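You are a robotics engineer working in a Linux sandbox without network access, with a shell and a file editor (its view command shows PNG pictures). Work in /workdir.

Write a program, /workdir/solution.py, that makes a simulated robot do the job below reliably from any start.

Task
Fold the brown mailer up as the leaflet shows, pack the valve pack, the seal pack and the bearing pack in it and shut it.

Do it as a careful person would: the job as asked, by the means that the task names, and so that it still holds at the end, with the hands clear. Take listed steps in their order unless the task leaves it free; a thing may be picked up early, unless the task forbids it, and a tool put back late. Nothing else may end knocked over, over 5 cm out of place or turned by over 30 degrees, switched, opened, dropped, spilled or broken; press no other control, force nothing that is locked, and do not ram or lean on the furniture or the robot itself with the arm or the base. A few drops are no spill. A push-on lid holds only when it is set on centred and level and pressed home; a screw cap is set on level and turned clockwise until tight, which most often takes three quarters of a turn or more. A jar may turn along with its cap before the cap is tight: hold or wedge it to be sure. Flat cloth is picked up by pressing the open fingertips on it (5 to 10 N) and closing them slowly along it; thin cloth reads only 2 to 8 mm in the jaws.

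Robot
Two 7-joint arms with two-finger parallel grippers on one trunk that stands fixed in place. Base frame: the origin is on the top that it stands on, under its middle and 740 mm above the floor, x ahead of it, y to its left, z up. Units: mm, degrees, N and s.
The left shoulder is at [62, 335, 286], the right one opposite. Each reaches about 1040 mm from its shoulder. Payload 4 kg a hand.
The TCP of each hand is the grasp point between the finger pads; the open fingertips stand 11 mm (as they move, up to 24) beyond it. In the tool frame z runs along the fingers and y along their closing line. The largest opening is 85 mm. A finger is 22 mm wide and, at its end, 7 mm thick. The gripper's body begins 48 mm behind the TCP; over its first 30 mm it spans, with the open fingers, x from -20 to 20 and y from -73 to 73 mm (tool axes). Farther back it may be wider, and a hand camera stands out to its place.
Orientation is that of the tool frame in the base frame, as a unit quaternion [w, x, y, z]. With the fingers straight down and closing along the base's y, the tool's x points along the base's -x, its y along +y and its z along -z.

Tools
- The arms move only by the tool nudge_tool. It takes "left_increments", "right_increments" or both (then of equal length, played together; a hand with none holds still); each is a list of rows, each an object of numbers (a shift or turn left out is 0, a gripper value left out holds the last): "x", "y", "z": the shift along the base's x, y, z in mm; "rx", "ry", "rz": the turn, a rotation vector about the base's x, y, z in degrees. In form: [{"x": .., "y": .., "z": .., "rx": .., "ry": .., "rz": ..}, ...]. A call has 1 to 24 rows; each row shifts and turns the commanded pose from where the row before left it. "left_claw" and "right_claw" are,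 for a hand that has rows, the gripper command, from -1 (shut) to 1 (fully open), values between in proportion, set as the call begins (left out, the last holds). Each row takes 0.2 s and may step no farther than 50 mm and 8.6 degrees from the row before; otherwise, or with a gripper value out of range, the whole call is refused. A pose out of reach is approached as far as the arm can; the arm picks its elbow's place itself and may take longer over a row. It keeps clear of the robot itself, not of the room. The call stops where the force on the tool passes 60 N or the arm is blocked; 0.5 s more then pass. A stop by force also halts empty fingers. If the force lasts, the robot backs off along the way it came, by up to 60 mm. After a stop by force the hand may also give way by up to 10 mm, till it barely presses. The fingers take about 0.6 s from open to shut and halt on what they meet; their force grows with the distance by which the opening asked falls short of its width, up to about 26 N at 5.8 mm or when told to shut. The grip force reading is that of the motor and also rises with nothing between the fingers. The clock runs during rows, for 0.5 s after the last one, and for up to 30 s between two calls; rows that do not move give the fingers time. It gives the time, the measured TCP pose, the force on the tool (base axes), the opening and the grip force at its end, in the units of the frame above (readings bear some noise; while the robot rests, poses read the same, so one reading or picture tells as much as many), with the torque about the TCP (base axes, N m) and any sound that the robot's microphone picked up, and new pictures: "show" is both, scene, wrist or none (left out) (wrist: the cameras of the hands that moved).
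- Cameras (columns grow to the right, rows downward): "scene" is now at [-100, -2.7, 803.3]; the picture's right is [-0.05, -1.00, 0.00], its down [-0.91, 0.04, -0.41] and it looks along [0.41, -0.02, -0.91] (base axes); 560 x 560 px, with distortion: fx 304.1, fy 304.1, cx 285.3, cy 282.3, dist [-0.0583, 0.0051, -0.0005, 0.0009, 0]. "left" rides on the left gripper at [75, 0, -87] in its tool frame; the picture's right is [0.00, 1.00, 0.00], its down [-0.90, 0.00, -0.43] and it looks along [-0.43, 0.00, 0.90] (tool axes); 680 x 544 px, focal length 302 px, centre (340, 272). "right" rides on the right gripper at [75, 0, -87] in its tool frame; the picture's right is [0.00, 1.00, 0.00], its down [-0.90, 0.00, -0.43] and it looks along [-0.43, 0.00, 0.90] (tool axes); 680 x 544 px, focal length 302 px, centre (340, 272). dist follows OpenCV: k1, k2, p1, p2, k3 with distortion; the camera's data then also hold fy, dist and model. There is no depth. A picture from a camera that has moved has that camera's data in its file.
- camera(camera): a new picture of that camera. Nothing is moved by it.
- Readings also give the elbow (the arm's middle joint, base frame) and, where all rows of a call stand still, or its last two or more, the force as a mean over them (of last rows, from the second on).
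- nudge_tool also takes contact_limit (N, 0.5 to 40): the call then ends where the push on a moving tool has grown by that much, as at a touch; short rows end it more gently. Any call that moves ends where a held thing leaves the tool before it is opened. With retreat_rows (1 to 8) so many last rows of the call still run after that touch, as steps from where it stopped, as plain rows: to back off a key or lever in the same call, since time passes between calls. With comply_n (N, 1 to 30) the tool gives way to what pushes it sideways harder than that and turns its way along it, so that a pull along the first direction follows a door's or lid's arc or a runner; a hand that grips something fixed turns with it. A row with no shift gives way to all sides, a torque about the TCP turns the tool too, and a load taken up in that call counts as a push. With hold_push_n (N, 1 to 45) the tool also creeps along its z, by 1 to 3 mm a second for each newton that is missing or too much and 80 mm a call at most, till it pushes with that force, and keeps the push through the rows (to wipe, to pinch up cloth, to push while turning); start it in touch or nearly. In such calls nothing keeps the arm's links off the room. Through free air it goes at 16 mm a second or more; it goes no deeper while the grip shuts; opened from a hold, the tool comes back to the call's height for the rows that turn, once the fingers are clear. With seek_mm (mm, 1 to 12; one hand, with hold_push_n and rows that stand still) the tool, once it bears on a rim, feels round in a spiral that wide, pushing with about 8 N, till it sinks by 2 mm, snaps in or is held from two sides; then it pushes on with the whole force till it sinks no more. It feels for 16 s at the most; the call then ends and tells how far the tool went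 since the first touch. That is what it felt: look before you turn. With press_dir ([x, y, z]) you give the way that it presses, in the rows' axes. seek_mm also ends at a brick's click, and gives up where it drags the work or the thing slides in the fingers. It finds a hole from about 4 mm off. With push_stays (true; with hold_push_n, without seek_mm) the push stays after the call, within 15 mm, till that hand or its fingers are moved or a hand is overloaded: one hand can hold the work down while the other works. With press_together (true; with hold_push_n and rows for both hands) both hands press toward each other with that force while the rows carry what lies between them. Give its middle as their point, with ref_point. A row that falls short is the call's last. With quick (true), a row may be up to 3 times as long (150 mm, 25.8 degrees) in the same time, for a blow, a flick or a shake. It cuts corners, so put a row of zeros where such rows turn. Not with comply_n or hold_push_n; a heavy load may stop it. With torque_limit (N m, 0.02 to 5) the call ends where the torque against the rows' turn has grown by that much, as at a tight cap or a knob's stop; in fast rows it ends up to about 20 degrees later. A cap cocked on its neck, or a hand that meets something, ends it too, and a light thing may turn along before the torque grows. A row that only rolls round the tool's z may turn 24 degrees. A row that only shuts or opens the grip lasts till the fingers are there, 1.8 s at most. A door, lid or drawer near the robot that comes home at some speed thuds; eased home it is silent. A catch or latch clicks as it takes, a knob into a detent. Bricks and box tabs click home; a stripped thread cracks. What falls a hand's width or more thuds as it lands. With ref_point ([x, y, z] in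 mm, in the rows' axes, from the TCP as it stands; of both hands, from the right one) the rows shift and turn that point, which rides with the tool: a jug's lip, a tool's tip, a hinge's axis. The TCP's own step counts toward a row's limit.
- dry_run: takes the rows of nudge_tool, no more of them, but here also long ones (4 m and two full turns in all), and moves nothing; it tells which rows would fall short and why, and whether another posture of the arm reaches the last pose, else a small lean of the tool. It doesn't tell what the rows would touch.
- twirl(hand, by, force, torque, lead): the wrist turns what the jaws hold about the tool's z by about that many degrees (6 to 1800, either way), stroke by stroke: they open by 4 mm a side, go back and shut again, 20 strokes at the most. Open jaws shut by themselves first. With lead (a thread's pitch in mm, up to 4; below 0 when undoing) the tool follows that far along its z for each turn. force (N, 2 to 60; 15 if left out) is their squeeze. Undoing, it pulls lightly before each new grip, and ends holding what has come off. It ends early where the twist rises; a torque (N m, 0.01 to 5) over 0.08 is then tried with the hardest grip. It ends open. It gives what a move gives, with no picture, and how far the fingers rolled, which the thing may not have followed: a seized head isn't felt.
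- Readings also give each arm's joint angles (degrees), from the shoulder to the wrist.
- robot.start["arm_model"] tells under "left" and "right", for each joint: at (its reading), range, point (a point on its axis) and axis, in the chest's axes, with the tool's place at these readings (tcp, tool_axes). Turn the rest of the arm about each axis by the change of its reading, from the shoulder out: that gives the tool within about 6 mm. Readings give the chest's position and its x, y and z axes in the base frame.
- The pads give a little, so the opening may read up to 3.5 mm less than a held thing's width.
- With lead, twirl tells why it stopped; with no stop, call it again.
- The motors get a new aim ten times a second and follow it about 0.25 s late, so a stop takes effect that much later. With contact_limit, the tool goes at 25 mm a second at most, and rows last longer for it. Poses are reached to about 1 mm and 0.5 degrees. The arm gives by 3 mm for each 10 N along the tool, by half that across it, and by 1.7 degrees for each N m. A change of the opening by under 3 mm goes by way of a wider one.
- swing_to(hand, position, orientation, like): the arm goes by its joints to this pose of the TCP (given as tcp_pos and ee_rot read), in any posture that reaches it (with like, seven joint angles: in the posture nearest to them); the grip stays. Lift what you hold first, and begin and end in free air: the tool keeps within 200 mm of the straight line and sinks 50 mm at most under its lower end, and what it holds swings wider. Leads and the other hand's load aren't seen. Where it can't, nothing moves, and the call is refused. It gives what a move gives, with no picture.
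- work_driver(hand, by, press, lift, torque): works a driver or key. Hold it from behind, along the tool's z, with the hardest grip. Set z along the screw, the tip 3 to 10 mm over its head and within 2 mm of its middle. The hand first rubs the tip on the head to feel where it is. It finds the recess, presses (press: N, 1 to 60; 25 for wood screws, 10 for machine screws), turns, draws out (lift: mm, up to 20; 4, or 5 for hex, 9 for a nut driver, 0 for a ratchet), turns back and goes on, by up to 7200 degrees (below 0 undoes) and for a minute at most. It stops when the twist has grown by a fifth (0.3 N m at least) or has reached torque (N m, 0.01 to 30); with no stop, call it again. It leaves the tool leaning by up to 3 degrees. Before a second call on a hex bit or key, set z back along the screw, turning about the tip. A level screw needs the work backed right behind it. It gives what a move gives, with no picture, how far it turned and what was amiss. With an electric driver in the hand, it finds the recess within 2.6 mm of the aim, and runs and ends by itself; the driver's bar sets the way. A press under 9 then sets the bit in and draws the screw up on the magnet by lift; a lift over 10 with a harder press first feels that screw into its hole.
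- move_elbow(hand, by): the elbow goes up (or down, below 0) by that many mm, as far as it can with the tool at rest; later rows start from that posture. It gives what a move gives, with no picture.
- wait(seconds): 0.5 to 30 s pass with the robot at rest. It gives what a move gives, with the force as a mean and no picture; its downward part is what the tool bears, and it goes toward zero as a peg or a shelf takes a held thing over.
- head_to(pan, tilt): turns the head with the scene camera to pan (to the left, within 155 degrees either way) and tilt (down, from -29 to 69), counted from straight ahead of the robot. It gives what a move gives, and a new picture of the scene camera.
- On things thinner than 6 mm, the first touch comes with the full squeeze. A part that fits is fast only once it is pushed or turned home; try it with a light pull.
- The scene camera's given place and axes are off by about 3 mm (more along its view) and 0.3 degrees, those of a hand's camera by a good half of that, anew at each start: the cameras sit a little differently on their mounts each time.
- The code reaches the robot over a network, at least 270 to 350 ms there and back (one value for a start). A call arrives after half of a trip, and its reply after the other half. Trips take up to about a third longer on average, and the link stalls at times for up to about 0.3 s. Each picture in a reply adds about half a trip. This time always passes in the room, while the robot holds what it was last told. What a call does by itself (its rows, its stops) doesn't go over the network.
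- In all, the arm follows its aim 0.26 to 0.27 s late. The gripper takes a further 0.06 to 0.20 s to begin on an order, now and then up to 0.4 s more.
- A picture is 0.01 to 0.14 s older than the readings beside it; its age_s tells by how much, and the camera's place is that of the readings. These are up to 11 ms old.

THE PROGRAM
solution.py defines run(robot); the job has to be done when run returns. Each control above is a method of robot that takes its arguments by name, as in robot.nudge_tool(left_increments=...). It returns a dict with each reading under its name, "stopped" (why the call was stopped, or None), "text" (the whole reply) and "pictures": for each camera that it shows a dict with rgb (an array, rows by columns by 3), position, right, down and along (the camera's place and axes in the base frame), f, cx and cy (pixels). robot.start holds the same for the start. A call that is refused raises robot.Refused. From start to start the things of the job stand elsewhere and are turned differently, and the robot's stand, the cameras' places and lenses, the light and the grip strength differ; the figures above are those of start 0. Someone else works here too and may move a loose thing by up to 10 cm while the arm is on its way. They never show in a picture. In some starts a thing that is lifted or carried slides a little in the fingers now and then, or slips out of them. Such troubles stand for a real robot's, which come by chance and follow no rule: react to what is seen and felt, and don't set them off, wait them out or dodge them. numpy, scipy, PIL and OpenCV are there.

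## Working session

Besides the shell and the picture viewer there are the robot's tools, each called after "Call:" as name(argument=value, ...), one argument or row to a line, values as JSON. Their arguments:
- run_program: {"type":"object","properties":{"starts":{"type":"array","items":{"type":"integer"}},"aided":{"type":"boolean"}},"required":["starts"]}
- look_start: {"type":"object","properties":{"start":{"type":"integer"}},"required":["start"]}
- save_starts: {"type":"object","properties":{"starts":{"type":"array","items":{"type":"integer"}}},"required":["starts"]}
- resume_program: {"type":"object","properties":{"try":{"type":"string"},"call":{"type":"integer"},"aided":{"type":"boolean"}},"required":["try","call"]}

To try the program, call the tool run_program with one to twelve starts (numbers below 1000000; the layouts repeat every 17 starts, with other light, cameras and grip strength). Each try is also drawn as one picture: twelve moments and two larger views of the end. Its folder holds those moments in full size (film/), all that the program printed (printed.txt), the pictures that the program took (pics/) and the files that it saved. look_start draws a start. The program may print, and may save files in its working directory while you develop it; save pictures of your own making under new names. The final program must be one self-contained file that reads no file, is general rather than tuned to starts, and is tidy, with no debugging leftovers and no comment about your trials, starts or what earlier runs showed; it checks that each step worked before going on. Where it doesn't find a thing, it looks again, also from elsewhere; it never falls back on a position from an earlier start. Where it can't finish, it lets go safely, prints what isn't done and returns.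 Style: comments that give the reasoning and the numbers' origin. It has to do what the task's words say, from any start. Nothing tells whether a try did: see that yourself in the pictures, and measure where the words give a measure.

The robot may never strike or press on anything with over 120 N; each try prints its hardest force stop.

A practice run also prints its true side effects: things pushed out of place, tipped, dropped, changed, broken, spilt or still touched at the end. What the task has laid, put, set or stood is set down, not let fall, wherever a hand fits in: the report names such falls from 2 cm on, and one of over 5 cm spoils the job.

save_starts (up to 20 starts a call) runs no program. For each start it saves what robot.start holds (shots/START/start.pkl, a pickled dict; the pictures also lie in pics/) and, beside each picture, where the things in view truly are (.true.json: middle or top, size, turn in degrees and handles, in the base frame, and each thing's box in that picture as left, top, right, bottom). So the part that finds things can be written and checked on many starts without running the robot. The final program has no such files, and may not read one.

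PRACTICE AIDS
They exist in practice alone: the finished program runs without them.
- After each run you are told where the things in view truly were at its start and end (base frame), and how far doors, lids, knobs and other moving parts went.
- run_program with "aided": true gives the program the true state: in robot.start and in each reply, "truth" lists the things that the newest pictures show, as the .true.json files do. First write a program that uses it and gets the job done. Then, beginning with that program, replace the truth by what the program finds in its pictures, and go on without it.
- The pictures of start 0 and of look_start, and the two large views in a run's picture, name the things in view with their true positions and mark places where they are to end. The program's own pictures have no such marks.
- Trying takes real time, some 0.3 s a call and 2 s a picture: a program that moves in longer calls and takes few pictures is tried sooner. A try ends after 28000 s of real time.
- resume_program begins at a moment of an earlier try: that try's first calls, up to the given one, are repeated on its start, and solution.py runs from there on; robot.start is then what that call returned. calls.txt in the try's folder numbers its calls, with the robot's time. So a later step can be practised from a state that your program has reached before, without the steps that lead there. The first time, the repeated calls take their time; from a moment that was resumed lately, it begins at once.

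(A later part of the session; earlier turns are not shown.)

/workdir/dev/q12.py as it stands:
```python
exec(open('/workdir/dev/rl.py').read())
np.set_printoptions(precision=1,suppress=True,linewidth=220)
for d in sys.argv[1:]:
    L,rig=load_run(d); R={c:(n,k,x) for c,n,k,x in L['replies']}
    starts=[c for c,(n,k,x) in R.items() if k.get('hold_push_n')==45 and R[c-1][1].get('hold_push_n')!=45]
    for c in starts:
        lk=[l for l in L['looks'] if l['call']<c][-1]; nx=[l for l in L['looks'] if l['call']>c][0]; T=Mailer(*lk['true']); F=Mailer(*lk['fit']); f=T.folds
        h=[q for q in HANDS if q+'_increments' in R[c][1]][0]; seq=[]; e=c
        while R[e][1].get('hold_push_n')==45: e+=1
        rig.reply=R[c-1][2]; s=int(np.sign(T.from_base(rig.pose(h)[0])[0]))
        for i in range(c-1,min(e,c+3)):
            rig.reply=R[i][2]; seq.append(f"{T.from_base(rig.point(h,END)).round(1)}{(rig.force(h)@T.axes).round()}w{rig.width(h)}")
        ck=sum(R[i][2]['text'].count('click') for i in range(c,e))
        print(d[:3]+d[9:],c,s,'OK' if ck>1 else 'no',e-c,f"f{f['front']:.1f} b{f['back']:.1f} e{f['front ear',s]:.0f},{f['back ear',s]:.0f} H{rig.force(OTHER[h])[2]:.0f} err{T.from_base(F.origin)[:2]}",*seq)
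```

```bash
cd /workdir; cat dev/plans.py
```

```text
# ------------------------------------------------------------------- plans
# Each way of doing a step is a Plan: hand poses in the mailer frame. A step
# offers many, with different leans and rolls of the hand, so that one of them
# suits an arm wherever the mailer lies.
# A way of holding also has the jaws' opening at each pose, the force to press
# with, and the folds that it brings about.

Plan = collections.namedtuple("Plan", "poses opening cost push jaws newtons folds", defaults=(0, 0, None, (), 0, {}))

CAMERAS = (-V, V, U, -U)
GRIP_JAWS = 30.0
# The shut fingers end 22 by 15 mm; 6 mm farther up they are 26 mm thick.
FINGERTIP = np.array([(x, s * y, z) for y, z in ((7.5, 0), (13, -6)) for x in (-PAD_X, PAD_X) for s in (1, -1)])


def lean(out=0, back=0, camera=-V):
    """Tool axes of a hand that points down, its body leaning toward +u (out) and +v (back)."""
    return turn(U, -back) @ turn(V, out) @ frame(-W, camera)


def put(point, axes, part=END):
    """The TCP pose that puts a part of the tool on a point."""
    return np.asarray(point, float) - axes @ part, axes


def standing(point, axes):
    """The shut fingers with their lowest corner at the point's height."""
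    return put(np.asarray(point, float) - (FINGERTIP @ axes.T)[:, 2].min() * W, axes)


def against(box, panel, flat, axes):
    """The shut hand laid on a panel's outer face, its tip at that point of the blank or as near as it gets."""
    normal = -box.panel(panel)[0][:, 2]
    pose = put(box.on(panel, (*flat, 0)) + (FINGERTIP @ axes.T @ -normal).max() * normal, axes)
    face = box.on(panel, PANEL_POINTS[panel]) + HINGE_W * normal
    return shifted(pose, hand_overlap(pose, 0, face, normal) * normal)


def fingers_first(pose, box, panel, within=38):
    """Whether the fingertips, and not the hand's body, bear on the panel."""
    axes, shift = box.panel(panel)
    return (shift - pose[0] - pose[1] @ END) @ axes[:, 2] < within


def backed_off(pose, cloud, way, margin, opening=0):
    """The pose shifted along a way till it is clear of the cloud."""
    while hand_gap(pose, opening, cloud) < margin:
        pose = shifted(pose, 8 * way)
    return pose


def clears(poses, opening, clouds, margin=3.0):
    return all(hand_gap(p, opening, c) > margin for p, c in zip(poses, clouds))


def above_table(poses, opening, least=7.0):
    return all(hand_corners(p, opening)[:, 2].min() > least for p in poses)


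BITE, BITE_N = 8.0, 16.0
PRISED = (0, 2.5, 6, 11, 18, 26, 35, 45, 56, 67, 79, 91, 103, 115)


def prising(box, panel, edge, push, axes):
    """A flat panel prised up by its 3 mm edge to 115 degrees, from where it springs back to about 58.

    The second pose is on the table before the edge. The finger is then aimed a bite
    into it (the arm gives, up to 1.8 N a mm across the tool and 3.3 along it), so
    that friction carries the edge along its arc. A fresh crease resists with
    about 3 N at the edge, which takes a bite of at least 11 N."""
    corners = FINGERTIP[:4] @ axes.T
    lead = corners @ (push - 3 * W)
    part = END + FINGERTIP[:4][lead > lead.max() - 0.5].mean(0)
    edge = np.array([*edge, 0.0])
    poses = [put(edge + ahead * push + up * W, axes, part) for ahead, up in ((-7, 13), (-6, -1.2))]
    for angle in PRISED:
        point = box.folded(bent(panel, angle)).on(panel, edge + BITE * (1 - angle / 250) * push)
        poses.append(put(point - np.interp(angle, (0, 18), (1.2, 0.5)) * W, axes, part))
    return poses + [shifted(poses[-1], 30 * W - 22 * push)]


def holds(states, places):
    """Ways to press the card on the table that stay clear of its raised parts in all these states."""
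    cloud = np.vstack([state.points() for state in states])
    cloud = cloud[cloud[:, 2] > 6]
    plans = []
    for place, (out, back), camera in itertools.product(
            places, [(0, 0), (12, 0), (-12, 0), (0, 12), (0, -12), (22, 0), (-22, 0), (0, 22), (0, -22), (0, -36)], CAMERAS):
        pose = standing((*place, CARD), lean(out, back, camera))
        poses = [shifted(pose, 12 * W), shifted(pose, W)]
        if clears(poses, 0, [cloud] * 2, 2):
            cost = np.hypot(*np.subtract(place, places[0])) / 50 + np.hypot(out, back) / 6
            plans.append(Plan(poses, 0, cost, jaws=(0, 0), newtons=34))
    return plans


def side_folds(s, outer, roll):
    """Of the two creases beside the wall's top, the one next to the inner wall gives first."""
    return {("outer", s): outer, ("top", s): max(roll - 100, 0) * 9 / 8, ("inner", s): min(roll, 100) - max(roll - 100, 0) / 8}


# The four panels with a free edge that are short enough to be prised up:
# (way to the edge, its distance from the floor's middle, places along it).
# The places avoid the front wall's thumb notch and the inner walls' tabs.
ENDS = {"front": (-V, FRONT_V, (30, -30, 65, -65)), "tuck": (V, TUCK_V, (0, 35, -35, 60, -60)),
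        ("inner", 1): (U, INNER_U, (0,)), ("inner", -1): (-U, INNER_U, (0,))}


def bent(panel, angle):
    return side_folds(panel[1], 0, angle) if panel[0] == "inner" else {panel: angle}


def prisings(box, panel):
    """An end panel prised up, the narrow side of the fingers to its edge."""
    way, far, places = ENDS[panel]
    along = np.cross(way, W)
    plans = []
    for at, tilt, camera in itertools.product(places, (0, 15, -15, 28, -28), (way, -way)):
        axes = turn(way, tilt) @ frame(-W, camera)
        poses = prising(box, panel, (far * way + at * along)[:2], -way, axes)
        plans.append(Plan(poses, 0, abs(at) / 20 + abs(tilt) / 6, -way))
    return plans


def grips(states, panel, tilts=(0, 15, -15, 30, -30)):
    """An end panel held between the pads, 33 mm deep, through these states; the first pose is the approach."""
    way, far, places = ENDS[panel]
    along = np.cross(way, W)
    clouds = [state.points(without=[panel]) for state in states]
    plans = []
    for at, tilt, camera in itertools.product(places, tilts, (along, -along)):
        grip = put((far - 33) * way + at * along + HINGE_W * W, turn(W, tilt) @ frame(-way, camera))
        poses = [state.carry(panel, grip) for state in states]
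        if clears(poses, 0, clouds) and above_table(poses[:1], GRIP_JAWS, 3):
            poses = [states[0].local(state.place(pose)) for state, pose in zip(states, poses)]
            plans.append(Plan([drawn(poses[0], 50), *poses], GRIP_JAWS, abs(at) / 20 + abs(tilt) / 6))
    return plans


def wall_pushes(box):
    """The front wall pushed from outside to 141 degrees, from where it springs back to about 80."""
    states = [box.folded({"front": a}) for a in (box.folds["front"], *range(63, 142, 13), 115, 92, 76)]
    plans = []
    for u, out, back, camera in itertools.product((35, -35, 70, -70), (0, 14, -14, 28, -28), (-10, -24), CAMERAS):
        poses = [against(state, "front", (u, -FLOOR_V - 47), lean(out, back, camera)) for state in states]
        if above_table(poses, 0) and fingers_first(poses[0], states[0], "front"):
            poses = [shifted(poses[0], -20 * V), *poses, shifted(poses[-1], -25 * V)]
            plans.append(Plan(poses, 0, abs(out) / 6 + abs(u) / 25 + 2 * abs(camera[0])))
    return plans


def sweeps(box, flap, angles, places, leans):
    """A flap swept round by the shut fingers. Leans are (out, back) at the start and at the end, and their cost."""
    s = flap[1]
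    states = [box.folded({flap: a}) for a in angles]
    clouds = [state.points(without=[flap]) for state in states]
    plans = []
    for (first, last, cost), camera in itertools.product(leans, CAMERAS):
        poses = []
        for state, place, cloud, share in zip(states, places, clouds, np.clip(np.maximum.accumulate(angles) / 110, 0, 1)):
            out, back = np.add(first, share * np.subtract(last, first))
            poses.append(against(state, flap, place, lean(s * out, back, camera)))
            if hand_gap(poses[-1], 0, cloud) < 1 or not fingers_first(poses[-1], state, flap):
                break
        else:
            if above_table(poses, 0):
                plans.append(Plan(poses, 0, cost))
    return plans


def ear_sweeps(box, name, s):
    """An ear swept to 150 degrees, from where it springs back to about 80.

    The finger starts at the ear's end, clear of the lid's wing, and ends low
    down, where it has little leverage on the wall. One that leans across the
    ear hooks over its top edge, and so starts higher."""
    k = 1 if name == "back ear" else -1
    angles = np.array([min(box.folds[name, s], 0) - 7, *range(10, 151, 20), 120, 90, 66])
    plans = []
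    for first, last in [(0, 0), (-12, -12), (-24, -24), (-24, -14), (12, 12), (12 * k, 0), (0, -14)]:
        places = np.column_stack([s * (WALL_U + np.interp(angles, (0, 20, 60), (61, 56, 46))),
                                  k * (FLOOR_V + np.interp(angles, (20, 110), (46 if first * k < -20 else 37, 24)))])
        leans = [((out, first), (late, last), abs(out - 15) / 10 + abs(first - last) / 8 + abs(last) / 8)
                 for out, late in [(0, 0), (12, 12), (24, 12), (36, 24)]]
        plans += sweeps(box, (name, s), angles, places, leans)
    return plans


def wing_sweeps(box, s):
    """A wing of the upright lid swept to 152 degrees; held there, it springs back to nearly a right angle."""
    angles = np.array([box.folds["wing", s] - 16, *range(12, 153, 20), 120, 90, 66])
    leans = [((out, first), (late, last), abs(out - 15) / 10 + abs(first - last) / 12)
             for out, late in [(0, 0), (15, 15), (30, 30), (15, 30), (30, 15)]
             for first, last in [(0, -20), (0, -35), (-12, -25), (-12, -40), (12, -20)]]
    return sweeps(box, ("wing", s), angles, [(s * (LID_U + 41), BACK_V + 90)] * len(angles), leans)


def ear_holds(box, s):
    """Both long walls drawn upright and the box held down, by two fingertips on the top edges of this side's ears.

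    The ears stand 5 mm too high for the roll while the walls lean out, and
    friction locks them there. They are also carried inward, so that the press
    falls inside the floor's edge and the box cannot tip."""
    goal = {"front": 93, "back": 93, ("front ear", s): 112, ("back ear", s): 112}
    plans = []
    for out, camera in itertools.product((0, -10, 10), (U, -U)):
        poses, jaws = [], []
        for share, press in ((0, -13), (0, 5), (0.35, 5), (0.7, 5), (0.95, 5)):
            state = box.folded({n: box.folds[n] + share * (a - box.folds[n]) for n, a in goal.items()})
            front, back = (state.on((n, s), (s * 151, k * 120, HINGE_W)) for n, k in (("front ear", -1), ("back ear", 1)))
            jaws.append(min(back[1] - front[1] - PAD_T, 85))
            tips = (front + back) / 2 + (abs(front - back)[2] / 2 - press) * W
            poses.append(put(tips, lean(s * out, 0, camera), reach(jaws[-1]) * W))
        if clears(poses[:1], jaws[0], [box.points(without=[("front ear", s), ("back ear", s)])], 0):
            plans.append(Plan(poses, jaws[0], abs(out) / 6, jaws=jaws, newtons=11, folds=goal))
    return plans


ROLL_JAWS = (44.0, 30.0, 18.0, 9.3)
SANDWICH_U = 104.85


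def rolls(box, s):
    """An inner wall rolled over: the upper finger bends it in, then the jaws close over both walls.

    The hand ends leaning along the wall, so that the edge of its palm can press the wall's top."""
    plans = []
    for first, last in itertools.product((-8, -16, -28), (-36, -40)):
        def astride(jaws, half, back):
            """Both fingertips on the V of the upright outer wall and the inner wall."""
            leg = (jaws / 2 - 3.15 - HINGE_W * cos(half)) / sin(half) if half else 50
            top = np.array([s * (FLOOR_U - 3.15 * cos(half)), 0, 65.2 + 3.15 * sin(half)])
            axes = turn(V, s * half) @ lean(0, back, -V)
            point = top + (leg * cos(half) - HINGE_W * sin(half)) * lean(s * half)[:, 2]
            return put(point - (8 + 0.8 * (back - first)) * V, axes, reach(jaws) * W)

        wide = ROLL_JAWS[0]
        poses = [shifted(astride(wide, 45, first), (s * u, 0, w)) for u, w in ((117, 23), (82, 28), (52, 31), (34, 28), (20, 21), (8, 11))]
        poses += [astride(wide, half, back) for half, back in zip((45, 38, 32, 27, 24, 22), np.linspace(first, last, 6))]
        poses += [astride(jaws, np.degrees(np.arcsin(max(jaws / 2 - 4.65, 0) / 46)).round(1), last) for jaws in ROLL_JAWS[1:]]
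        lid = box.points(without=[n for n in PANELS if n not in ("lid", "tuck", ("wing", s))])
        if clears(poses, wide, [lid] * len(poses)) and above_table(poses, wide, 4):
            plans.append(Plan(poses, wide, abs(first + 8) / 6 + abs(last + 36) / 3))
    return plans


def tuck_holds(box):
    """The upright lid held by its tuck flap and pressed down, so that the box stays put."""
    return [Plan([*plan.poses, plan.poses[-1]], GRIP_JAWS, plan.cost, jaws=(GRIP_JAWS, GRIP_JAWS, 0), newtons=12)
            for plan in grips([box], "tuck")]


RIM_W, RIM_JAWS = 66.7, 62.0


def rim_holds():
    """The box pressed down by two fingertips on the outer edge of a side wall's top, beside the lid's way."""
    plans = []
    for s, v, out in itertools.product((1, -1), (14, -10), (13, 20)):
        pose = put((s * 102, v, RIM_W + 7 * sin(out)), lean(s * out, 0, s * U), (-PAD_X, 0, reach(RIM_JAWS)))
        plans.append(Plan([shifted(pose, 14 * W), shifted(pose, W)], RIM_JAWS, out / 2 - v / 10, jaws=(RIM_JAWS,) * 2, newtons=32))
    return plans


SHUT_JAWS, TUCK_TOUCH = 42.0, 37.0


def shuttings(box):
    """The lid shut with its corner between the open fingers: one bends the tuck flap in, the other presses the lid.

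    The flap has to be past 103 degrees to get behind the front wall; the arm's
    give costs some 12 more. Then the hand rocks back over the second finger."""
    lid, tuck = box.folds["back"] + box.folds["lid"] - 90, box.folds["tuck"]
    box = box.folded({"back": 90})
    way = [(lid - 8, tuck), *zip(np.linspace(lid + 3, max(lid + 6, 40), 5), np.linspace(tuck + 6, tuck + 18, 5)),
           *((max(a, lid + 6), max(b, tuck + 18)) for a, b in ((45, 87), (49, 105), (53, 120), (62, 120), (70, 120)))]
    half, tips = SHUT_JAWS / 2, reach(SHUT_JAWS)
    plans = []
    for u, out, most, camera in itertools.product((0, 30, -30), (0, 12, -12), (10, -2), (U, -U)):
        poses = []
        for lid, tuck in way:
            state = box.folded({"lid": lid, "tuck": tuck})
            back = 90 - lid - np.degrees(np.arcsin(TUCK_TOUCH * sin(tuck) / SHUT_JAWS))
            axes = turn(U, -min(back, most)) @ lean(out, 0, camera)
            side = np.sign(axes[1, 1])
            ends = np.array([(x, -side * (half + y), tips) for x in (-PAD_X, PAD_X) for y in (0, PAD_T)])
            normal = state.panel("tuck")[0][:, 2]
            depth = ends @ axes.T @ normal
            point = state.on("tuck", (u, LID_V + TUCK_TOUCH, 0)) - (depth.max() - depth[::2].mean()) * normal
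            poses.append(put(point, axes, ends[::2].mean(0)))
        for lid, from_corner, back in ((72, 36, -14), (76, 26, 4), (81, 24, 8), (86, 24, 6), (90, 24, 3), (92, 24, 2)):
            point = box.folded({"lid": lid}).on("lid", (u, LID_V - from_corner, -PAD_X * sin(abs(out))))
            poses.append(put(point, turn(U, -back) @ lean(out, 0, camera), (0, side * half, tips)))
        cost = abs(u) / 20 + abs(out) / 3 + (10 - most) / 6
        plans.append(Plan([shifted(poses[0], 15 * W + 10 * V), *poses], SHUT_JAWS, cost))
    return plans


# ------------------------------------------------------------------- steps
# A Step: the ways of doing it, the ways of holding the mailer meanwhile, and
# the folds that it should leave. A crease that was bent to some angle springs
# back by 0.45 of it and 3 degrees more, and by 8 less after 10 s there.

CREEP = 10
Step = collections.namedtuple("Step", "plans holds folds")
EARS = [(name, s) for s in (1, -1) for name in ("back ear", "front ear")]


def side_holds(s, states):
    return holds(states, [(-45 * s, -10), (0, -10), (-70 * s, -10), (-45 * s, 20)])


def prising_up(box, panel):
    if panel == "front":
        holding = holds([box.folded({"front": 100})], [(u, v) for v in (35, 52) for u in (30, -30, 70, -70)])
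    else:
        holding = side_holds(panel[1], [box.folded(side_folds(panel[1], 90, 135))])
    return Step(prisings(box, panel), holding, bent(panel, 58))


# Straight stretches of the flat blank's edge on the +u side, each with the way to push it.
EDGES = [((215, 61.7), -V), ((215, -61.7), V), ((WING_U, 210), -U), ((92.5, 283), -U), ((167.3, -96), -U), ((124, -126), V)]


def swung(box, pivot, angle):
    """The mailer turned about one of its points."""
    about = box.to_base((*pivot, 0))
    return box.moved(*(about + turn(W, angle) @ (box.origin - about))[:2], box.yaw + angle)


def swinging(box, pivot, angle):
    """The flat blank turned about a finger that presses it lightly, by another that pushes its edge."""
    states = [swung(box, pivot, a) for a in np.linspace(0, angle, 1 + abs(angle) // 5)]
    plans = []
    for (edge, push), s, tilt, side in itertools.product(EDGES, (1, -1), (0, 18, -18), (1, -1)):
        edge, push = np.array([s * edge[0], edge[1], 0]), push * (s, 1, 1)
        if np.cross(edge - (*pivot, 0), push)[2] * np.sign(angle) > 130:
            pose = standing(edge - PAD_X * push, turn(push, tilt) @ frame(-W, side * push))
            poses = [box.local(state.place(pose)) for state in states]
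            clear = states[-1].place(shifted(pose, 15 * W - 8 * push))
            plans.append(Plan([shifted(pose, 15 * W - 8 * push), shifted(pose, -8 * push), *poses, box.local(clear)], 0, abs(tilt) / 6))
    return Step(plans, [hold._replace(newtons=7) for hold in holds([box], [pivot])], {})


MIDDLE = np.array([0, 70.0, 0])


def towed(box, goal, bow=(0, 0), long_way=False):
    """States on the way to the goal's place: the blank turns about its middle, which follows a bow."""
    spin = wrap(goal.yaw - box.yaw)
    start = np.array([*box.to_base(MIDDLE)[:2], box.yaw])
    way = np.array([*(goal.to_base(MIDDLE)[:2] - start[:2]), spin - 360 * np.sign(spin) * long_way])
    count = max(1, (np.hypot(*way[:2]) + 2 * np.hypot(*bow)) / 25, abs(way[2]) / 5)
    places = [start + t * way + 4 * t * (1 - t) * np.array([*bow, 0]) for t in np.linspace(0, 1, int(np.ceil(count)) + 1)]
    return [box.moved(*((x, y) - turn(W, yaw)[:2] @ MIDDLE), yaw) for x, y, yaw in places]


# The front wall in hand is carried at 80 degrees. Before it is let go it is bent
# to 112 anew, so that it rests at about 58 for the next finger to get behind it.
CARRIED, LEFT_OFF, CARRY_JAWS = 80, (88, 96, 104, 112, 96, 80, 68), 72.0
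TIP_UP, TIP_OVER = range(10, 101, 10), (107, 114, 121, 128, 135, 141)
TIP_BACK = (130, 120, 105, 90, 76, 62, 48, 36, 24, 12, 0)


def front_grips(box, states=()):
    """Grips on the front wall: the approach, the carrying pose, the poses of letting go, then those for these states."""
    carried = [box.folded({"front": a}) for a in (CARRIED, *LEFT_OFF)]
    return [plan._replace(opening=CARRY_JAWS) for plan in grips([*carried, *states], "front")]


def tipping_states(box):
    """The floor tipped over the lid and laid back with the back wall standing.

    The front wall is opened out meanwhile, so that the hand that holds it need hardly turn."""
    angles = [(a, a) for a in (*TIP_UP, *TIP_OVER)] + [(a, max(a, 76)) for a in TIP_BACK]
    return [box.folded({"floor": a, "back": back, "front": CARRIED - 0.84 * a}) for a, back in angles]


def tipping(box):
    """The back wall carries too much card to be prised up, so the floor is bent up from it instead."""
    states = tipping_states(box)
    holding = holds(states[len(TIP_UP) - 3:len(TIP_UP)], [(u, v) for v in (115, 150) for u in (45, -45, 80, -80)])
    return Step(front_grips(box, states), [hold._replace(newtons=20) for hold in holding], {"back": 66})


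def overfolding(box):
    holding = holds([box.folded({"front": 141})], [(u, v) for v in (15, 30) for u in (45, -45, 75, -75)])
    return Step(wall_pushes(box), holding, {"front": 80})


def ear_folding(box, ear):
    return Step(ear_sweeps(box, *ear), side_holds(ear[1], [box.folded({ear: a}) for a in (120, 150)]), {ear: 78})


ROLL_LEFT = 18


def outer_lifting(box, s):
    """The outer wall lifted by the inner one, which hangs on it."""
    roll = box.folds["top", s] + box.folds["inner", s]
    states = [box.folded(side_folds(s, a, np.interp(a, (45, 96), (roll, ROLL_LEFT)))) for a in (*range(8, 97, 8), 80, 65, 50)]
    return Step(grips([box, *states], ("inner", s)), side_holds(s, [box.folded(side_folds(s, 90, 135))]), side_folds(s, 50, 48))


UPRIGHT = {"front": 90, "back": 90}


def rolling(box, s):
    """The first side that is rolled locks both long walls upright; till then the other hand keeps them so."""
    if not box.rolled():
        holding = ear_holds(box, -s)
    else:
        holding = side_holds(s, [box.folded(side_folds(s, 90, a)) for a in (90, 135)])
    locked = UPRIGHT | {ear: 90 for ear in EARS if ear[1] == s} | side_folds(s, 90, 180)
    return Step(rolls(box.folded({"back": 92}), s), holding, locked)


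def wing_folding(box, s):
    return Step(wing_sweeps(box, s), tuck_holds(box), {("wing", s): 86})


def tuck_folding(box):
    """The hand that bends the tuck flap draws the lid back meanwhile, to have room to turn."""
    tucks, lids = (*range(10, 111, 10), 90, 70, 55), (*np.linspace(-2, -22, 11), -18, -14, -10)
    states = [box.folded({"tuck": max(tuck, box.folds["tuck"]), "lid": lid}) for tuck, lid in zip(tucks, lids)]
    return Step(grips([box, *states], "tuck", (0, 20, -20, 40, -40, 55, -55)), rim_holds(), {"tuck": 55, "lid": -5})


def shutting(box):
    return Step(shuttings(box), rim_holds(), {"back": 87, "lid": 94, "tuck": 86})


def rehearsal():
    """The steps that are done at the work place, each with the mailer as it should be before it."""
    box = Mailer(0, 0, 0, {"front": 58, "back": 66})
    for step, *part in [(overfolding,), *((ear_folding, ear) for ear in EARS),
                        (prising_up, ("inner", 1)), (outer_lifting, 1), (prising_up, ("inner", -1)), (outer_lifting, -1),
                        (rolling, 1), (rolling, -1), (wing_folding, 1), (wing_folding, -1), (tuck_folding,), (shutting,)]:
        step = step(box, *part)
        yield box, step
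        box = box.folded(step.folds)


# ------------------------------------------------------- moving the packs
# Pack frame: origin under its middle, x along it, z up.

# Place along the box and the hand's lean there. The knuckles are wider than the
# room beside the side walls, so the outer two packs are set down on their inner
# edge; the narrowest goes between them last.
BERTHS = {"valve pack": (-58, 20), "seal pack": (57, -20), "bearing pack": (-1, 0)}


def berth(box, name, width):
    """The pose of a pack as it touches the box's floor."""
    u, tilt = BERTHS[name]
    edge = np.sign(tilt) * width / 2 * U
    return box.place((edge - turn(V, tilt) @ edge + (u, -3, CARD), turn(V, tilt) @ turn(W, 90)))


def stowed(pack, box):
    """Whether a pack lies in the box, clear of where the wings and the tuck flap go down."""
    u, v, _ = box.from_base(pack.corners()).T
    return abs(u).max() < 90 and -54 < v.min() and v.max() < 70


def grasps(pack):
    """Ways to grip a pack across its width, or lengthwise if it is short, as poses in its own frame."""
    length, width, height = pack.size
    plans = []
    for (across, spin), tilt, camera in itertools.product(((width, 0), (length, 90)), (0, 15, -15, 30, -30, 45, -45), (U, -U)):
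        axes = turn(W, spin) @ turn(V, tilt) @ frame(-W, camera)
        pose = put((0, 0, max(height - 11, 1 + PAD_X * sin(abs(tilt)))), axes, reach(across) * W)
        if across < 65:
            plans.append(Plan([pose], min(across + 26, 85), abs(tilt) / 3 + spin / 30, jaws=(across,)))
    return plans


def within(outer, pose):
    """A pose that is given in the frame of another, in the base frame."""
    return outer[0] + outer[1] @ pose[0], outer[1] @ pose[1]
```

```bash
cd /workdir; python3 dev/q12.py 050_start{0,1,3,4,9,10,12,16} 2>&1 | cut -c1-330
```

```text
0500 250 1 no 6 f92.0 b90.7 e78,71 H1 err[0.2 0.3] [103.4  16.7  11.9][-0. -0. -1.]w0.3 [103.6  18.1   6.7][ 6.  6. 45.]w0.3 [100.8  17.7   6.5][ 2.  4. 44.]w5.7 [101.1  17.8   6.5][ 2.  5. 45.]w7.9
0500 282 1 no 6 f91.2 b90.6 e78,77 H10 err[ 1.1 -0.8] [104.   11.3  19. ][1. 0. 5.]w2.9 [104.4  10.2   9.1][ 9.  4. 46.]w2.9 [102.9   9.    8.9][ 7.  1. 46.]w4.9 [101.3   7.5   8.9][ 3. -2. 46.]w9.3
0500 310 1 no 6 f91.3 b89.8 e6,10 H11 err[ 0.9 -1. ] [105.8  12.5  19.7][-1.  1.  2.]w2.9 [105.5  11.2   9. ][ 5.  4. 44.]w2.9 [104.4   9.9   8.7][ 6.  3. 46.]w3.8 [103.6   9.9   8.7][ 4.  3. 46.]w8.1
0500 338 1 no 6 f89.7 b91.7 e6,3 H10 err[ 1.9 -0.8] [103.4  11.1  18.4][ 2.  1. 10.]w2.8 [103.   10.    8.8][10.  4. 46.]w2.8 [102.    9.1   9.1][ 7.  3. 46.]w4.3 [100.4   9.    8.7][ 4.  3. 44.]w7.6
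0501 266 1 no 6 f92.0 b91.8 e78,78 H11 err[-1.4 -0.8] [101.5  12.8  18.2][-2.  0. 10.]w10.3 [102.1  12.8  17.4][ 4.  3. 44.]w9.2 [101.8  11.7  14.5][ 5.  5. 46.]w9.5 [101.5   9.6  12.5][ 4.  6. 45.]w10.5
0501 294 1 no 6 f92.0 b92.0 e78,78 H0 err[-11.3  -0.7] [91.2 12.  21.1][-2.  0. 12.]w3.3 [92.6 11.8 14.8][12.  8. 45.]w3.3 [85.5 11.1 10.9][-3.  6. 46.]w7.0 [86.9 11.3 10.7][ 0.  6. 44.]w10.5
0501 330 1 no 6 f92.0 b91.9 e78,78 H8 err[ 1.3 -1.1] [104.8  14.2  26.9][ 3.  6. 24.]w0.0 [104.3  14.   26.2][ 7.  9. 47.]w0.0 [100.3  14.4  26. ][-2.  9. 45.]w5.9 [99.5 14.3 25.6][-3.  8. 46.]w10.2
0501 358 1 no 6 f91.8 b92.0 e6,66 H12 err[-2. -0.] [101.8  13.8  20.6][ 3.  0. 11.]w0.0 [100.7  13.2  19.4][10.  6. 45.]w0.0 [97.5 12.9 19.7][ 3.  4. 47.]w6.2 [95.8 12.8 19.4][ 1.  4. 47.]w10.0
0503 257 1 OK 3 f89.2 b90.4 e78,78 H9 err[ 1.8 -0.5] [105.1  14.5  18.3][-4. -1.  6.]w9.4 [105.1  14.6  17.9][-0.  2. 43.]w9.4 [105.4  13.5  14.5][ 2.  5. 45.]w9.4 [104.7  11.5  10.6][ 2.  6. 42.]w10.3
0503 287 -1 OK 2 f91.2 b89.2 e88,100 H34 err[-0.8  0.5] [-105.3   15.1   18.5][-3. -0.  7.]w9.0 [-105.3   15.2   18. ][-6.  4. 43.]w9.0 [-105.2   13.7   12.9][-7.  5. 46.]w9.7
0504 231 1 no 6 f92.0 b92.0 e78,78 H9 err[ 3.4 -1.2] [108.   13.1  19.3][-1.  1.  7.]w9.9 [108.2  11.7  15. ][ 5.  4. 44.]w9.4 [108.1  11.5  14.6][ 5.  4. 45.]w9.4 [107.3   5.3  11.6][ 6. -1. 45.]w10.4
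0504 259 1 no 6 f92.0 b92.0 e78,78 H0 err[ 2.4 -1. ] [96.5 11.  33.4][-13.   6.  41.]w15.8 [97.3 11.  33.1][-12.   6.  44.]w15.8 [97.6 10.8 33.1][-11.   6.  46.]w15.8 [97.9 10.6 33.2][-11.   5.  43.]w15.8
0504 291 1 no 6 f91.9 b91.9 e78,78 H5 err[ 2.8 -1.3] [108.1  12.   17.2][-1.  0.  6.]w3.5 [108.4  11.6  13.6][ 5.  8. 45.]w3.5 [106.1   8.6   8.9][ 2.  3. 44.]w7.5 [106.1   8.5   8.8][ 3.  4. 44.]w7.7
0504 327 1 no 6 f92.0 b92.0 e78,83 H9 err[ 2.9 -1. ] [104.1  11.2  23.3][-3. -0. 19.]w21.6 [103.4  11.1   9.1][ 0.  4. 46.]w5.7 [103.   10.4   8.7][-1.  4. 43.]w5.7 [102.8   9.8   8.6][-1.  1. 46.]w8.6
0509 334 1 no 6 f91.3 b92.0 e39,26 H10 err[-2.9  1.4] [100.5  15.9  20. ][-2.  3. 11.]w11.1 [100.9  15.2  17.2][ 3.  6. 45.]w9.6 [101.5   7.8  10. ][ 2. -5. 40.]w9.6 [99.7  2.9  6.1][  2. -10.  44.]w12.5
0509 362 1 no 6 f90.4 b92.0 e38,26 H11 err[-0.9  1.6] [100.8  13.2  24.1][-1.  3. 20.]w84.6 [100.4   5.4  18.9][ 6. -4. 43.]w84.8 [100.4   2.8  15.6][ 4. -6. 43.]w84.8 [100.3 -11.7 -23.2][  4. -25.  43.]w78.8
05010 304 1 no 6 f92.0 b92.0 e78,78 H10 err[4.6 0.6] [106.7  13.4  20.3][-7.  2. 14.]w9.3 [106.7  13.2  19.6][-2.  3. 44.]w9.3 [107.1  11.9  14.8][-0.  3. 45.]w9.5 [106.8   9.4  12.5][ 0.  5. 44.]w9.8
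05010 336 1 no 6 f92.0 b92.0 e78,78 H0 err[1.1 0.8] [95.  12.4 34.2][-14.   5.  42.]w17.7 [95.  12.4 34.2][-12.   5.  43.]w17.7 [95.  12.4 34.2][-11.   6.  46.]w17.7 [95.1 12.4 34.2][-11.   5.  45.]w17.7
05010 368 1 no 6 f91.1 b91.5 e78,77 H4 err[2.8 0.3] [109.4  12.9  19. ][ 2. -1.  7.]w3.1 [109.4  12.9  18.9][ 8.  6. 45.]w3.1 [106.1   9.2   8.9][ 2.  4. 45.]w6.5 [106.2   9.3   8.7][ 3.  4. 44.]w10.6
05010 396 1 no 6 f90.5 b91.3 e14,81 H3 err[-1.6  0.8] [103.5  13.4  17.7][ 3. -0.  7.]w2.9 [103.3  13.4  17.6][ 7.  5. 43.]w2.9 [101.5  11.3  10.7][2. 0. 2.]w4.7 [100.1  10.4   8.8][ 5.  9. 46.]w9.6
05012 258 1 no 7 f92.0 b92.0 e77,37 H10 err[-0.7  0.3] [100.8  14.6  21.1][ 3. -2. -1.]w12.3 [101.5  14.3  16.7][ 9.  4. 44.]w11.2 [101.3  13.1  14.1][ 9.  4. 44.]w11.8 [101.3  12.3  13.9][2. 1. 3.]w11.9
05012 287 1 no 6 f92.0 b92.0 e77,37 H-0 err[ 0.1 -0.3] [97.  13.6 33.2][-10.   4.  38.]w19.9 [96.9 13.6 33.1][-9.  7. 46.]w19.9 [97.1 13.5 33.1][-8.  6. 46.]w19.9 [97.1 13.5 33.1][-8.  6. 43.]w19.9
05012 319 1 no 6 f90.6 b91.3 e3,37 H11 err[0.3 0.1] [105.8  11.7  17.9][4. 1. 6.]w2.8 [105.8  11.3   8.8][ 9.  4. 44.]w3.2 [101.8  11.2   9.1][ 2.  4. 45.]w8.4 [101.5  11.2   9. ][ 2.  3. 46.]w9.7
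05016 264 1 no 6 f92.0 b91.9 e78,81 H12 err[-0.3 -0.4] [103.4  14.6  18.9][0. 1. 8.]w9.7 [103.8  14.6  18. ][ 5.  6. 47.]w9.5 [103.7  12.   13.7][ 5.  5. 43.]w9.8 [103.   11.2  12.7][ 5.  7. 45.]w10.9
05016 311 1 no 6 f91.4 b92.0 e78,81 H0 err[ 1.2 -0.3] [96.9 14.4 34.1][-12.   5.  42.]w18.6 [96.9 14.3 34. ][-10.   6.  46.]w18.6 [97.1 14.3 34. ][-10.   5.  45.]w18.6 [97.2 14.2 34. ][-10.   5.  45.]w18.6
05016 343 1 no 6 f91.6 b91.7 e4,80 H10 err[-0.7 -0.3] [105.9  12.6  15.5][ 2. -0.  1.]w2.7 [105.7  12.6  14.9][ 8.  5. 44.]w2.7 [102.1  10.4   8.9][ 3.  2. 46.]w7.3 [101.4  10.4   9. ][ 1.  2. 45.]w9.5
```

```bash
cd /workdir; cat dev/rig.py
```

```text
# Roughly how many mm the hand's farthest part moves for a degree of each joint.
JOINT_MM = np.array([8, 9, 0, 8, 5, 5, 2])


class Trouble(Exception):
    """A step did not work and cannot be put right."""


class Slip(Trouble):
    """A move went wrong; after a new look it may be tried again."""


def increments(poses):
    rows = []
    for a, b in zip(poses, poses[1:]):
        values = np.concatenate([b[0] - a[0], Rotation.from_matrix(b[1] @ a[1].T).as_rotvec(degrees=True)])
        rows.append(dict(zip(("x", "y", "z", "rx", "ry", "rz"), values.round(5).tolist())))
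    return rows


class Rig:
    """Both arms: keeps their commanded poses, plays paths and plans free moves."""

    def __init__(self, robot):
        self.robot, self.reply = robot, robot.start
        self.arms = {h: Arm(robot.start, h) for h in HANDS}
        self.aim = {h: self.commanded(h) for h in HANDS}
        self.opening = {h: 85.0 for h in HANDS}
        self.obstacles = [post_gap]
        self.pressing, self.gripping, self.laden = set(), set(), set()

    # -- readings

    def pose(self, hand):
        w, x, y, z = self.reply[hand + "_ee_rot"]
        return np.array(self.reply[hand + "_tcp_pos"], float), Rotation.from_quat([x, y, z, w]).as_matrix()

    def point(self, hand, part):
        place, axes = self.pose(hand)
        return place + axes @ np.asarray(part, float)

    def force(self, hand):
        return np.array(self.reply[hand + "_contact_force"], float)

    def commanded(self, hand):
        """Where the hand is aimed: a load pushes it back by 0.3 mm a newton along the tool and half that across it."""
        place, axes = self.pose(hand)
        force = self.force(hand) @ axes
        return place - axes @ (force * (0.15, 0.15, 0.3)) * (np.linalg.norm(force) > 3), axes

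    def width(self, hand):
        return self.reply[hand + "_gripper_width"]

    def joint_places(self, hand):
        start = self.robot.start
        model = start["arm_model"][hand]
        points, axes = np.array(model["point"], float), np.array(model["axis"], float)
        for k, angle in enumerate(np.subtract(self.reply[hand + "_joint angles"], model["at"])):
            spin = turn(unit(axes[k]), angle)
            points[k:], axes[k:] = (points[k:] - points[k]) @ spin.T + points[k], axes[k:] @ spin.T
        return points @ np.array(start["chest axes"]) + start["chest position"]

    def picture(self, camera):
        return self.robot.camera(camera=camera)["pictures"][camera]

    def turn_head(self, pan, tilt):
        self.reply = self.robot.head_to(pan=float(pan), tilt=float(tilt))
        return self.reply["pictures"]["scene"]

    def wait(self, seconds):
        self.reply = self.robot.wait(seconds=seconds)

    # -- plain moves

    def play(self, paths, grip=None, step=45.0, swivel=8.0, rest=0, **options):
        """Run the hands through their poses side by side. Tells what stopped them, if anything did."""
        hands = list(paths)
        rows, at = [], {h: self.aim[h] for h in hands}
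        for k in range(max(map(len, paths.values()))):
            goal = {h: paths[h][min(k, len(paths[h]) - 1)] for h in hands}
            n = int(max(1, *np.ceil([np.divide(gap(at[h], goal[h]), (step, swivel)).max() - 1e-6 for h in hands])))
            rows += [{h: between(at[h], goal[h], t / n) for h in hands} for t in range(1, n + 1)]
            at = goal
        rows += rows[-1:] * rest
        self.opening.update(grip or {})
        self.pressing -= set(hands)
        claws = {h + "_claw": float(np.clip(mm / 42.5 - 1, -1, 1)) for h, mm in (grip or {}).items()}
        while rows:
            steps = {h: increments([self.aim[h]] + [row[h] for row in rows[:24]]) for h in hands}
            self.reply = self.robot.nudge_tool(**{h + "_increments": steps[h] for h in hands}, **claws, **options)
            why = self.reply["stopped"] or "out of reach" * ("out of reach" in self.reply["text"])
            self.aim.update({h: self.commanded(h) if why or "hold_push_n" in options else rows[:24][-1][h] for h in hands})
            # Card that slips from between open fingers also counts as a held thing that is lost.
            if "left the tool" in why and not self.gripping & set(hands):
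                done = int(re.search(r"row (\d+)", why)[1])
                return self.play({h: [row[h] for row in rows[done:]] for h in hands}, **options) if rows[done:] else ""
            if why:
                return why
            del rows[:24]
        return ""

    def move(self, hand, poses, grip=None, **options):
        return self.play({hand: poses}, None if grip is None else {hand: grip}, **options)

    def stroke(self, hand, poses, grip=None, **options):
        """A move that nothing should stop."""
        if why := self.move(hand, poses, grip, **options):
            raise Slip(why)

    def settle(self, hand):
        """In free air the reading is the truth: the next rows then make up for what the arm is off by."""
        self.aim[hand] = self.pose(hand)

    def press(self, hand, newtons, shift=0):
        """Press straight down, and keep pressing while the other hand works."""
        self.move(hand, [shifted(self.aim[hand], shift)], rest=4, hold_push_n=newtons, push_stays=True, press_dir=[0, 0, -1])
        self.pressing.add(hand)

    def brace(self, hand, newtons, against):
        """An arm that presses also pushes sideways, by up to 17 N. Shift it, at 1.5 N a mm, till it leans against this push."""
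        for _ in range(2):
            wrong = (self.force(hand) - against) * (1, 1, 0)
            if np.linalg.norm(wrong) > 5:
                self.press(hand, newtons, wrong / 1.5)

    def lift_off(self, hand, mm=13):
        """A pressing hand is aimed 12 mm or more into the table and would drag the card along: it lifts straight up first."""
        for _ in range(3):
            self.aim[hand] = self.commanded(hand)
            self.move(hand, [shifted(self.pose(hand), mm * W)])
            if np.linalg.norm(self.force(hand)) < 3:
                break
        self.settle(hand)

    def raise_elbow(self, hand, within=60):
        """The elbow wanders as the hand moves; the plans assume it at its highest."""
        arm = self.arms[hand]
        off = arm.elbow(arm.joints(self.pose(hand))) - self.reply[hand + "_elbow"]
        if np.linalg.norm(off) > within:
            with contextlib.suppress(self.robot.Refused):
                self.reply = self.robot.move_elbow(hand=hand, by=float(max(off[2], 0) + 25))

    def take_posture(self, hand, within):
        """Swing to the posture that the plans assume, unless all joints are within so many degrees of it."""
        place, axes = self.pose(hand)
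        joints = self.arms[hand].joints((place, axes))
        if abs(wrap(joints - self.reply[hand + "_joint angles"])).max() > within:
            x, y, z, w = Rotation.from_matrix(axes).as_quat().tolist()
            with contextlib.suppress(self.robot.Refused):
                self.reply = self.robot.swing_to(hand=hand, position=place.tolist(), orientation=[w, x, y, z], like=joints.tolist())
                self.settle(hand)

    # -- planning

    def survey(self, hand, path, opening):
        """Room (mm) to the joint limits and the fixed things at each pose of a stacked path, and the arm's balls."""
        arm = self.arms[hand]
        q = arm.joints(path)
        room, balls = arm.slack(q), arm.balls(path, q, opening)
        for obstacle in self.obstacles:
            room = np.minimum(room, (obstacle(balls[..., 6:, :3]) - balls[..., 6:, 3]).min(-1))
        # The hand and its camera against both arms' feet and shoulders.
        for foot in self.arms.values():
            off = balls[..., 20:, :3] - foot.shoulder
            off[..., 2] = np.maximum(off[..., 2], 0)
            room = np.minimum(room, (np.linalg.norm(off, axis=-1) - balls[..., 20:, 3] - 55).min(-1))
        return room, balls

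    def margins(self, hand, path, opening, other, cloud):
        """At each pose of a stacked path: room for the arm, its gap to the other arm, two to the cloud, one to the table."""
        room, balls = self.survey(hand, path, opening)
        gaps = np.array([hand_and_jaws_gap(pose, opening, cloud) for pose in zip(*path)])
        if hand in self.laden:
            # A pack lies within 48 mm of the fingertips.
            gaps[:, 1] = cdist(path[0] + path[1] @ END, cloud).min(1) - 48
        return np.column_stack([room, ball_gap(balls, other), gaps, hand_corners(path, opening)[..., 2].min(1)])

    def free_path(self, hand, start, goal, other, cloud, opening):
        """A way that clears the card, the room and the other arm; None if none is found."""
        arm, ends = self.arms[hand], stack([start, goal])
        at_ends = np.vstack([self.margins(hand, stack([end]), opening, other, cloud) for end in (start, goal)]) - 2.5
        if at_ends[1, 1] < -2.5:
            return None

        def free(path):
            """How many poses in a row are clear. The two ends are given, so less is asked near them."""
            away = np.maximum(cdist(path[0], ends[0]) - 45, 0)
            least = np.minimum((at_ends + 0.15 * away[..., None]).min(1), (10, 15, 15, 15, 35))
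            return np.argmin([*(self.margins(hand, path, opening, other, cloud) >= least).all(1), False])

        def way_out(pose, height):
            for mm in (0, 60, 140):
                out = drawn(pose, mm)
                path = refine([pose, out, shifted(out, max(0, height - out[0][2]) * W)], 15, 8)
                if free(stack(path)) == len(path):
                    return path

        def advance(a, b):
            """The clear part of the straight way between two sets of joint angles, and whether that is all of it."""
            line = np.linspace(a, b, 2 + int(np.abs((b - a) * JOINT_MM).sum() / 25))
            count = 0
            for k in range(0, len(line), 8):
                count += free(arm.pose(line[k:k + 8]))
                if count < min(k + 8, len(line)):
                    break
            return line[:max(count, 1)], count == len(line)

        # As a person would: out, up, across and down.
        for height in (0, 120, 200, 290, 360):
            up, down = way_out(start, height), way_out(goal, height)
            if up and down:
                line, whole = advance(arm.joints(up[-1]), arm.joints(down[-1]))
                if whole:
                    return thin(up + list(zip(*arm.pose(line))) + down[::-1])
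        line = detour(arm, *arm.joints(ends), advance)
        return None if line is None else thin([start, *zip(*arm.pose(line)), goal])

    def can_carry(self, hand, start, goal, other, cloud):
        """Whether there is a way for a hand with a pack in it while the other hand is at that pose."""
        self.laden.add(hand)
        path = self.free_path(hand, start, goal, self.survey(OTHER[hand], stack([other]), 85)[1], cloud, 60)
        self.laden.remove(hand)
        return path is not None

    def route(self, goals, cloud, grip):
        """Moves that bring one hand or both through free air to their goals; None if there are none."""
        wide = {h: max(self.opening[h], grip.get(h, 0), round(self.width(h)) * (h in self.laden)) for h in HANDS}
        balls = lambda h, path: self.survey(h, stack(path), wide[h])[1]
        for legs in self.orders(goals):
            at, paths = {h: self.pose(h) for h in HANDS}, []
            at.update({h: shifted(at[h], 13 * W) for h, _ in legs if h in self.pressing})
            for h, goal in legs:
                path = self.free_path(h, at[h], goal, balls(OTHER[h], [at[OTHER[h]]]), cloud, wide[h])
                if path is None:
                    break
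                at[h] = goal
                paths.append((h, path))
            else:
                break
        else:
            return None
        moves = []
        while paths:
            (a, one), *paths = paths
            moves.append({a: one[1:]})
            if paths and paths[0][0] != a:
                b, two = paths[0]
                first, second = balls(a, one), balls(b, two)
                # Start the second arm as early as it stays clear of the first.
                for wait in range(0, len(one), 2):
                    if all(ball_gap(first[min(k, len(one) - 1)], second[min(k - wait, len(two) - 1)]) > 15
                           for k in range(wait + 1, len(one) + 1)):
                        moves[-1][b] = (two[:1] * wait + two)[1:]
                        del paths[0]
                        break
        return moves

    def follow(self, moves, grip):
        """False if the robot itself ended the way early, as it does when an elbow has strayed toward the other arm."""
        for paths in moves:
            for h in self.pressing & set(paths):
                self.lift_off(h)
            for k in range(0, max(map(len, paths.values())), 20):
                leg = {h: path[k:k + 20] for h, path in paths.items() if path[k:]}
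                stopped = self.play(leg, {h: mm for h, mm in grip.items() if h in leg})
                for h in leg:
                    self.raise_elbow(h)
                    if self.pose(h)[0][2] > 250 and not self.laden:
                        self.take_posture(h, 90)
                if re.search("force|blocked|left the tool", stopped):
                    raise Slip(stopped)
                if stopped:
                    return False
            for h in paths:
                self.settle(h)
        return True

    def go(self, goals, cloud, grip=None):
        """Route and follow. False if there is no way."""
        for _ in range(3):
            moves = self.route(goals, cloud, grip or {})
            if moves is None:
                return False
            if self.follow(moves, grip or {}):
                return True
            for hand in set(HANDS) - self.pressing - (self.gripping - self.laden):
                self.raise_elbow(hand, 25)
        return False

    def orders(self, goals):
        """Orders in which the hands can go: directly, or with one of them drawn back first."""
        yield from itertools.permutations(goals.items())
        for h in HANDS:
            if (h not in self.pressing | self.gripping or h in goals) and (aside := self.parked(h)):
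                rest = [(o, pose) for o, pose in goals.items() if o != h]
                yield [(h, aside), *rest, *([(h, goals[h])] if h in goals else [])]

    def overhead(self, hand, bearing, far=400, height=290):
        """Pointing down, the camera outermost; the bearing counts from its own shoulder, away from the other arm.

        Any nearer, the upper arm would stand upright, and there the arm may change its posture."""
        shoulder = self.arms[hand].shoulder
        out = heading(bearing * np.sign(shoulder[1]))
        return shoulder * (1, 1, 0) + far * out + height * W, frame(-W, out)

    def parked(self, hand, busy=None):
        return next(self.asides(hand, busy), None)

    def asides(self, hand, busy):
        """Poses high up and out of the way of the room and of the balls that the other arm will fill."""
        arm = self.arms[hand]
        for bearing in (-13, 20, 50, -40, 80, 120):
            joints = arm.joints(self.overhead(hand, bearing))
            joints[6] = np.clip(arm.joints(self.aim[hand])[6], -100, 100)
            room, balls = self.survey(hand, arm.pose(joints[None]), 85)
            if room[0] > 10 and (busy is None or ball_gap(balls, busy)[0] > 20):
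                yield arm.pose(joints)


def detour(arm, start, goal, advance):
    """Joint angles round what is in the way: random trees grow from both ends till they meet, then corners are cut."""
    dice = np.random.default_rng(0)
    trees = [[[start]], [[goal]]]

    def grow(tree, aim):
        way = min(tree, key=lambda way: np.abs((way[-1] - aim) * JOINT_MM).sum())
        line, whole = advance(way[-1], aim)
        if len(line) > 1:
            tree.append(way + [line[-1]])
        return way + [line[-1]], whole

    for k in range(300):
        own, far = trees[k % 2], trees[1 - k % 2]
        place, axes = arm.pose(own[dice.integers(len(own))][-1])
        swivel = Rotation.from_rotvec(dice.normal(0, dice.uniform(0, 0.4), 3)).as_matrix()
        place = place + dice.normal(0, 110, 3) + max(300 - place[2], 0) * W * dice.uniform(0, 1.2)
        count = len(own)
        out, _ = grow(own, arm.joints((place, swivel @ axes)))
        if len(own) == count:
            continue
        back, whole = grow(far, out[-1])
        if whole:
            corners = (out + back[::-1])[::1 if k % 2 == 0 else -1]
            lines = []
            while len(corners) > 1:
                n = next((n for n in range(len(corners) - 1, 1, -1) if advance(corners[0], corners[n])[1]), 1)
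                lines.append(np.linspace(corners[0], corners[n], 30))
                corners = corners[n:]
            return np.vstack(lines)


def thin(path):
    """Drop poses from a fine path so that the rest are about one full row apart."""
    out, last = [path[0]], 0
    for k in range(1, len(path) - 1):
        shift, angle = gap(out[-1], path[k + 1])
        extra = sum(gap(a, b)[0] for a, b in zip(path[last:k + 1], path[last + 1:])) - shift
        if shift > 45 or angle > 8 or extra > 3:
            out.append(path[k])
            last = k
    return out + [path[-1]]
```

```bash
cd /workdir; awk '/^roll 1/{c++} c==1' runs/050_start4/log.txt | cut -c1-150 | head -32; echo; awk '/^roll 1/{c++} c==1' runs/050_start16/log.txt | cut -c1-150 | tail -16|head -14
```

```text
roll 1 [210 433s]
    [211 436s] l[70. -9. 14.] F[0.  1.  0.5] w0.0
    [212 441s] l[212.  -7. 145.] F[-0.1 -0.4  0.3] w43.6 r[-115.    4.   83.] F[ 0.4 -0.1 -0.2] w81.6
    elbow [213 445s] right 237 -> 18 3.2s tool 0.2 
    [214 446s] l[213.  -9.  78.] F[-0.1  1.1 -0.6] w44.0
  way[214 446s] 24 left lean(45,-8,-v)@[209.  -8.  77.] hold lean(-0,-0,-u)@[-89.   0.  48.]
  look[217 447s] (347,1,90) shift 0 edges 345 stray 0.061 n3 cpu 6.3 front=71 i+=51 o-=47 i-=48 | err 2.6 back:65/71
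    [218 456s] r[-113.    3.   66.] F[-0.4  0.1  7. ] w82.9
    [219 458s] r[-104.    1.   60.] F[-0.3  0.5  5.3] w59.7
    [220 459s] r[-95.  -0.  56.] F[-0.3  0.6  6.4] w43.1
    [221 460s] r[-90.  -1.  52.] F[-1.   0.1  7. ] w36.5
    [222 462s] r[-90.  -1.  50.] F[-1.2 -0.3 11.4] w38.3
  look[225 464s] (347,2,90) shift 2 edges 440 stray 0.070 n3 cpu 7.3 front=92 back=91 o+=40 fe-=112~4 be-=112~4 | err 3.9 fe-:112/102 be-:112/102
    [226 475s] l[94. -8. 56.] F[2.3 0.8 4. ] w44.7
    [227 477s] l[89. 15. 28.] F[-0.6 -0.5  0.7] w44.0
    [228 479s] l[93. 14. 25.] F[-2.9  0.5  3.8] w30.8
    [229 480s] l[99. 14. 22.] F[-3.4  0.7  3.3] w21.1
    [230 483s] l[105.  14.  19.] F[-0.9  1.   7.3] w9.9
    [231 486s] l[105.  13.  15.] F[ 5.4  4.3 43.6] w9.4
    [232 488s] l[105.  12.  14.] F[ 5.4  4.2 44.8] w9.4
    [233 491s] l[104.   6.  11.] F[ 5.8 -0.9 44.7] w10.4
    [234 494s] l[104.   6.  11.] F[ 4.3 -0.7 45.3] w9.3
    [235 496s] l[104.   6.  11.] F[ 4.8 -1.1 45.6] w9.3
    [236 498s] l[103.   4.  11.] F[ 4.1 -3.8 44.1] w10.8
    [237 500s] l[108.  -4.  86.] F[1.  0.6 0.3] w49.6
    [238 501s] r[-90.  -1.  56.] F[-1.3  0.4 -0.8] w37.9 stopped in row 1 (right hand): the held thing left the tool; the commanded pose is now the me
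  look[241 503s] (346,3,90) shift 2 edges 279 stray 0.048 n2 cpu 3.0 front=79 back=78 fe+=78~4 be+=78~4 o+=50 t+=48~6 i+=65~6 fe-=79~4 be-=82~4 | err 

    [255 515s] r[-88.  -2.  50.] F[-0.5 -0.1  9.3] w38.5
  look[258 516s] (343,3,92) shift 6 edges 343 stray 0.039 n1 cpu 1.7 front=93 back=91 o+=39 fe-=112~4 be-=112~4 i-=47~3 | err 1.8 fe-:112/100 be-:112/
    [259 522s] l[94. -7. 57.] F[ 1.9 -0.3  1.5] w44.8
    [260 525s] l[89. 16. 26.] F[ 2.1 -1.  -0.3] w44.8
    [261 526s] l[92. 17. 25.] F[-0.8 -0.6  0.1] w30.8 stopped in row 3 (left hand): the held thing left the tool; the commanded pose is now the measur
    [262 528s] l[99. 14. 22.] F[-2.6  0.8  3.1] w20.9
    [263 529s] l[104.  14.  19.] F[0.  1.1 8. ] w9.7
    [264 531s] l[104.  14.  18.] F[ 5.3  5.5 47.3] w9.5
    [265 534s] l[104.  12.  14.] F[ 5.3  5.3 43.3] w9.8
    [266 536s] l[103.  11.  12.] F[ 5.1  6.7 44.6] w10.9
    [267 538s] l[103.   9.  13.] F[ 6.5  5.6 46.8] w9.2
    [268 540s] l[103.   9.  12.] F[ 4.6  1.2 43.7] w9.6
    [269 543s] l[103.   9.  12.] F[ 5.1  4.1 42.9] w10.6
    [270 544s] l[105.  -1.  88.] F[ 0.4 -0.6  0.7] w50.2
```

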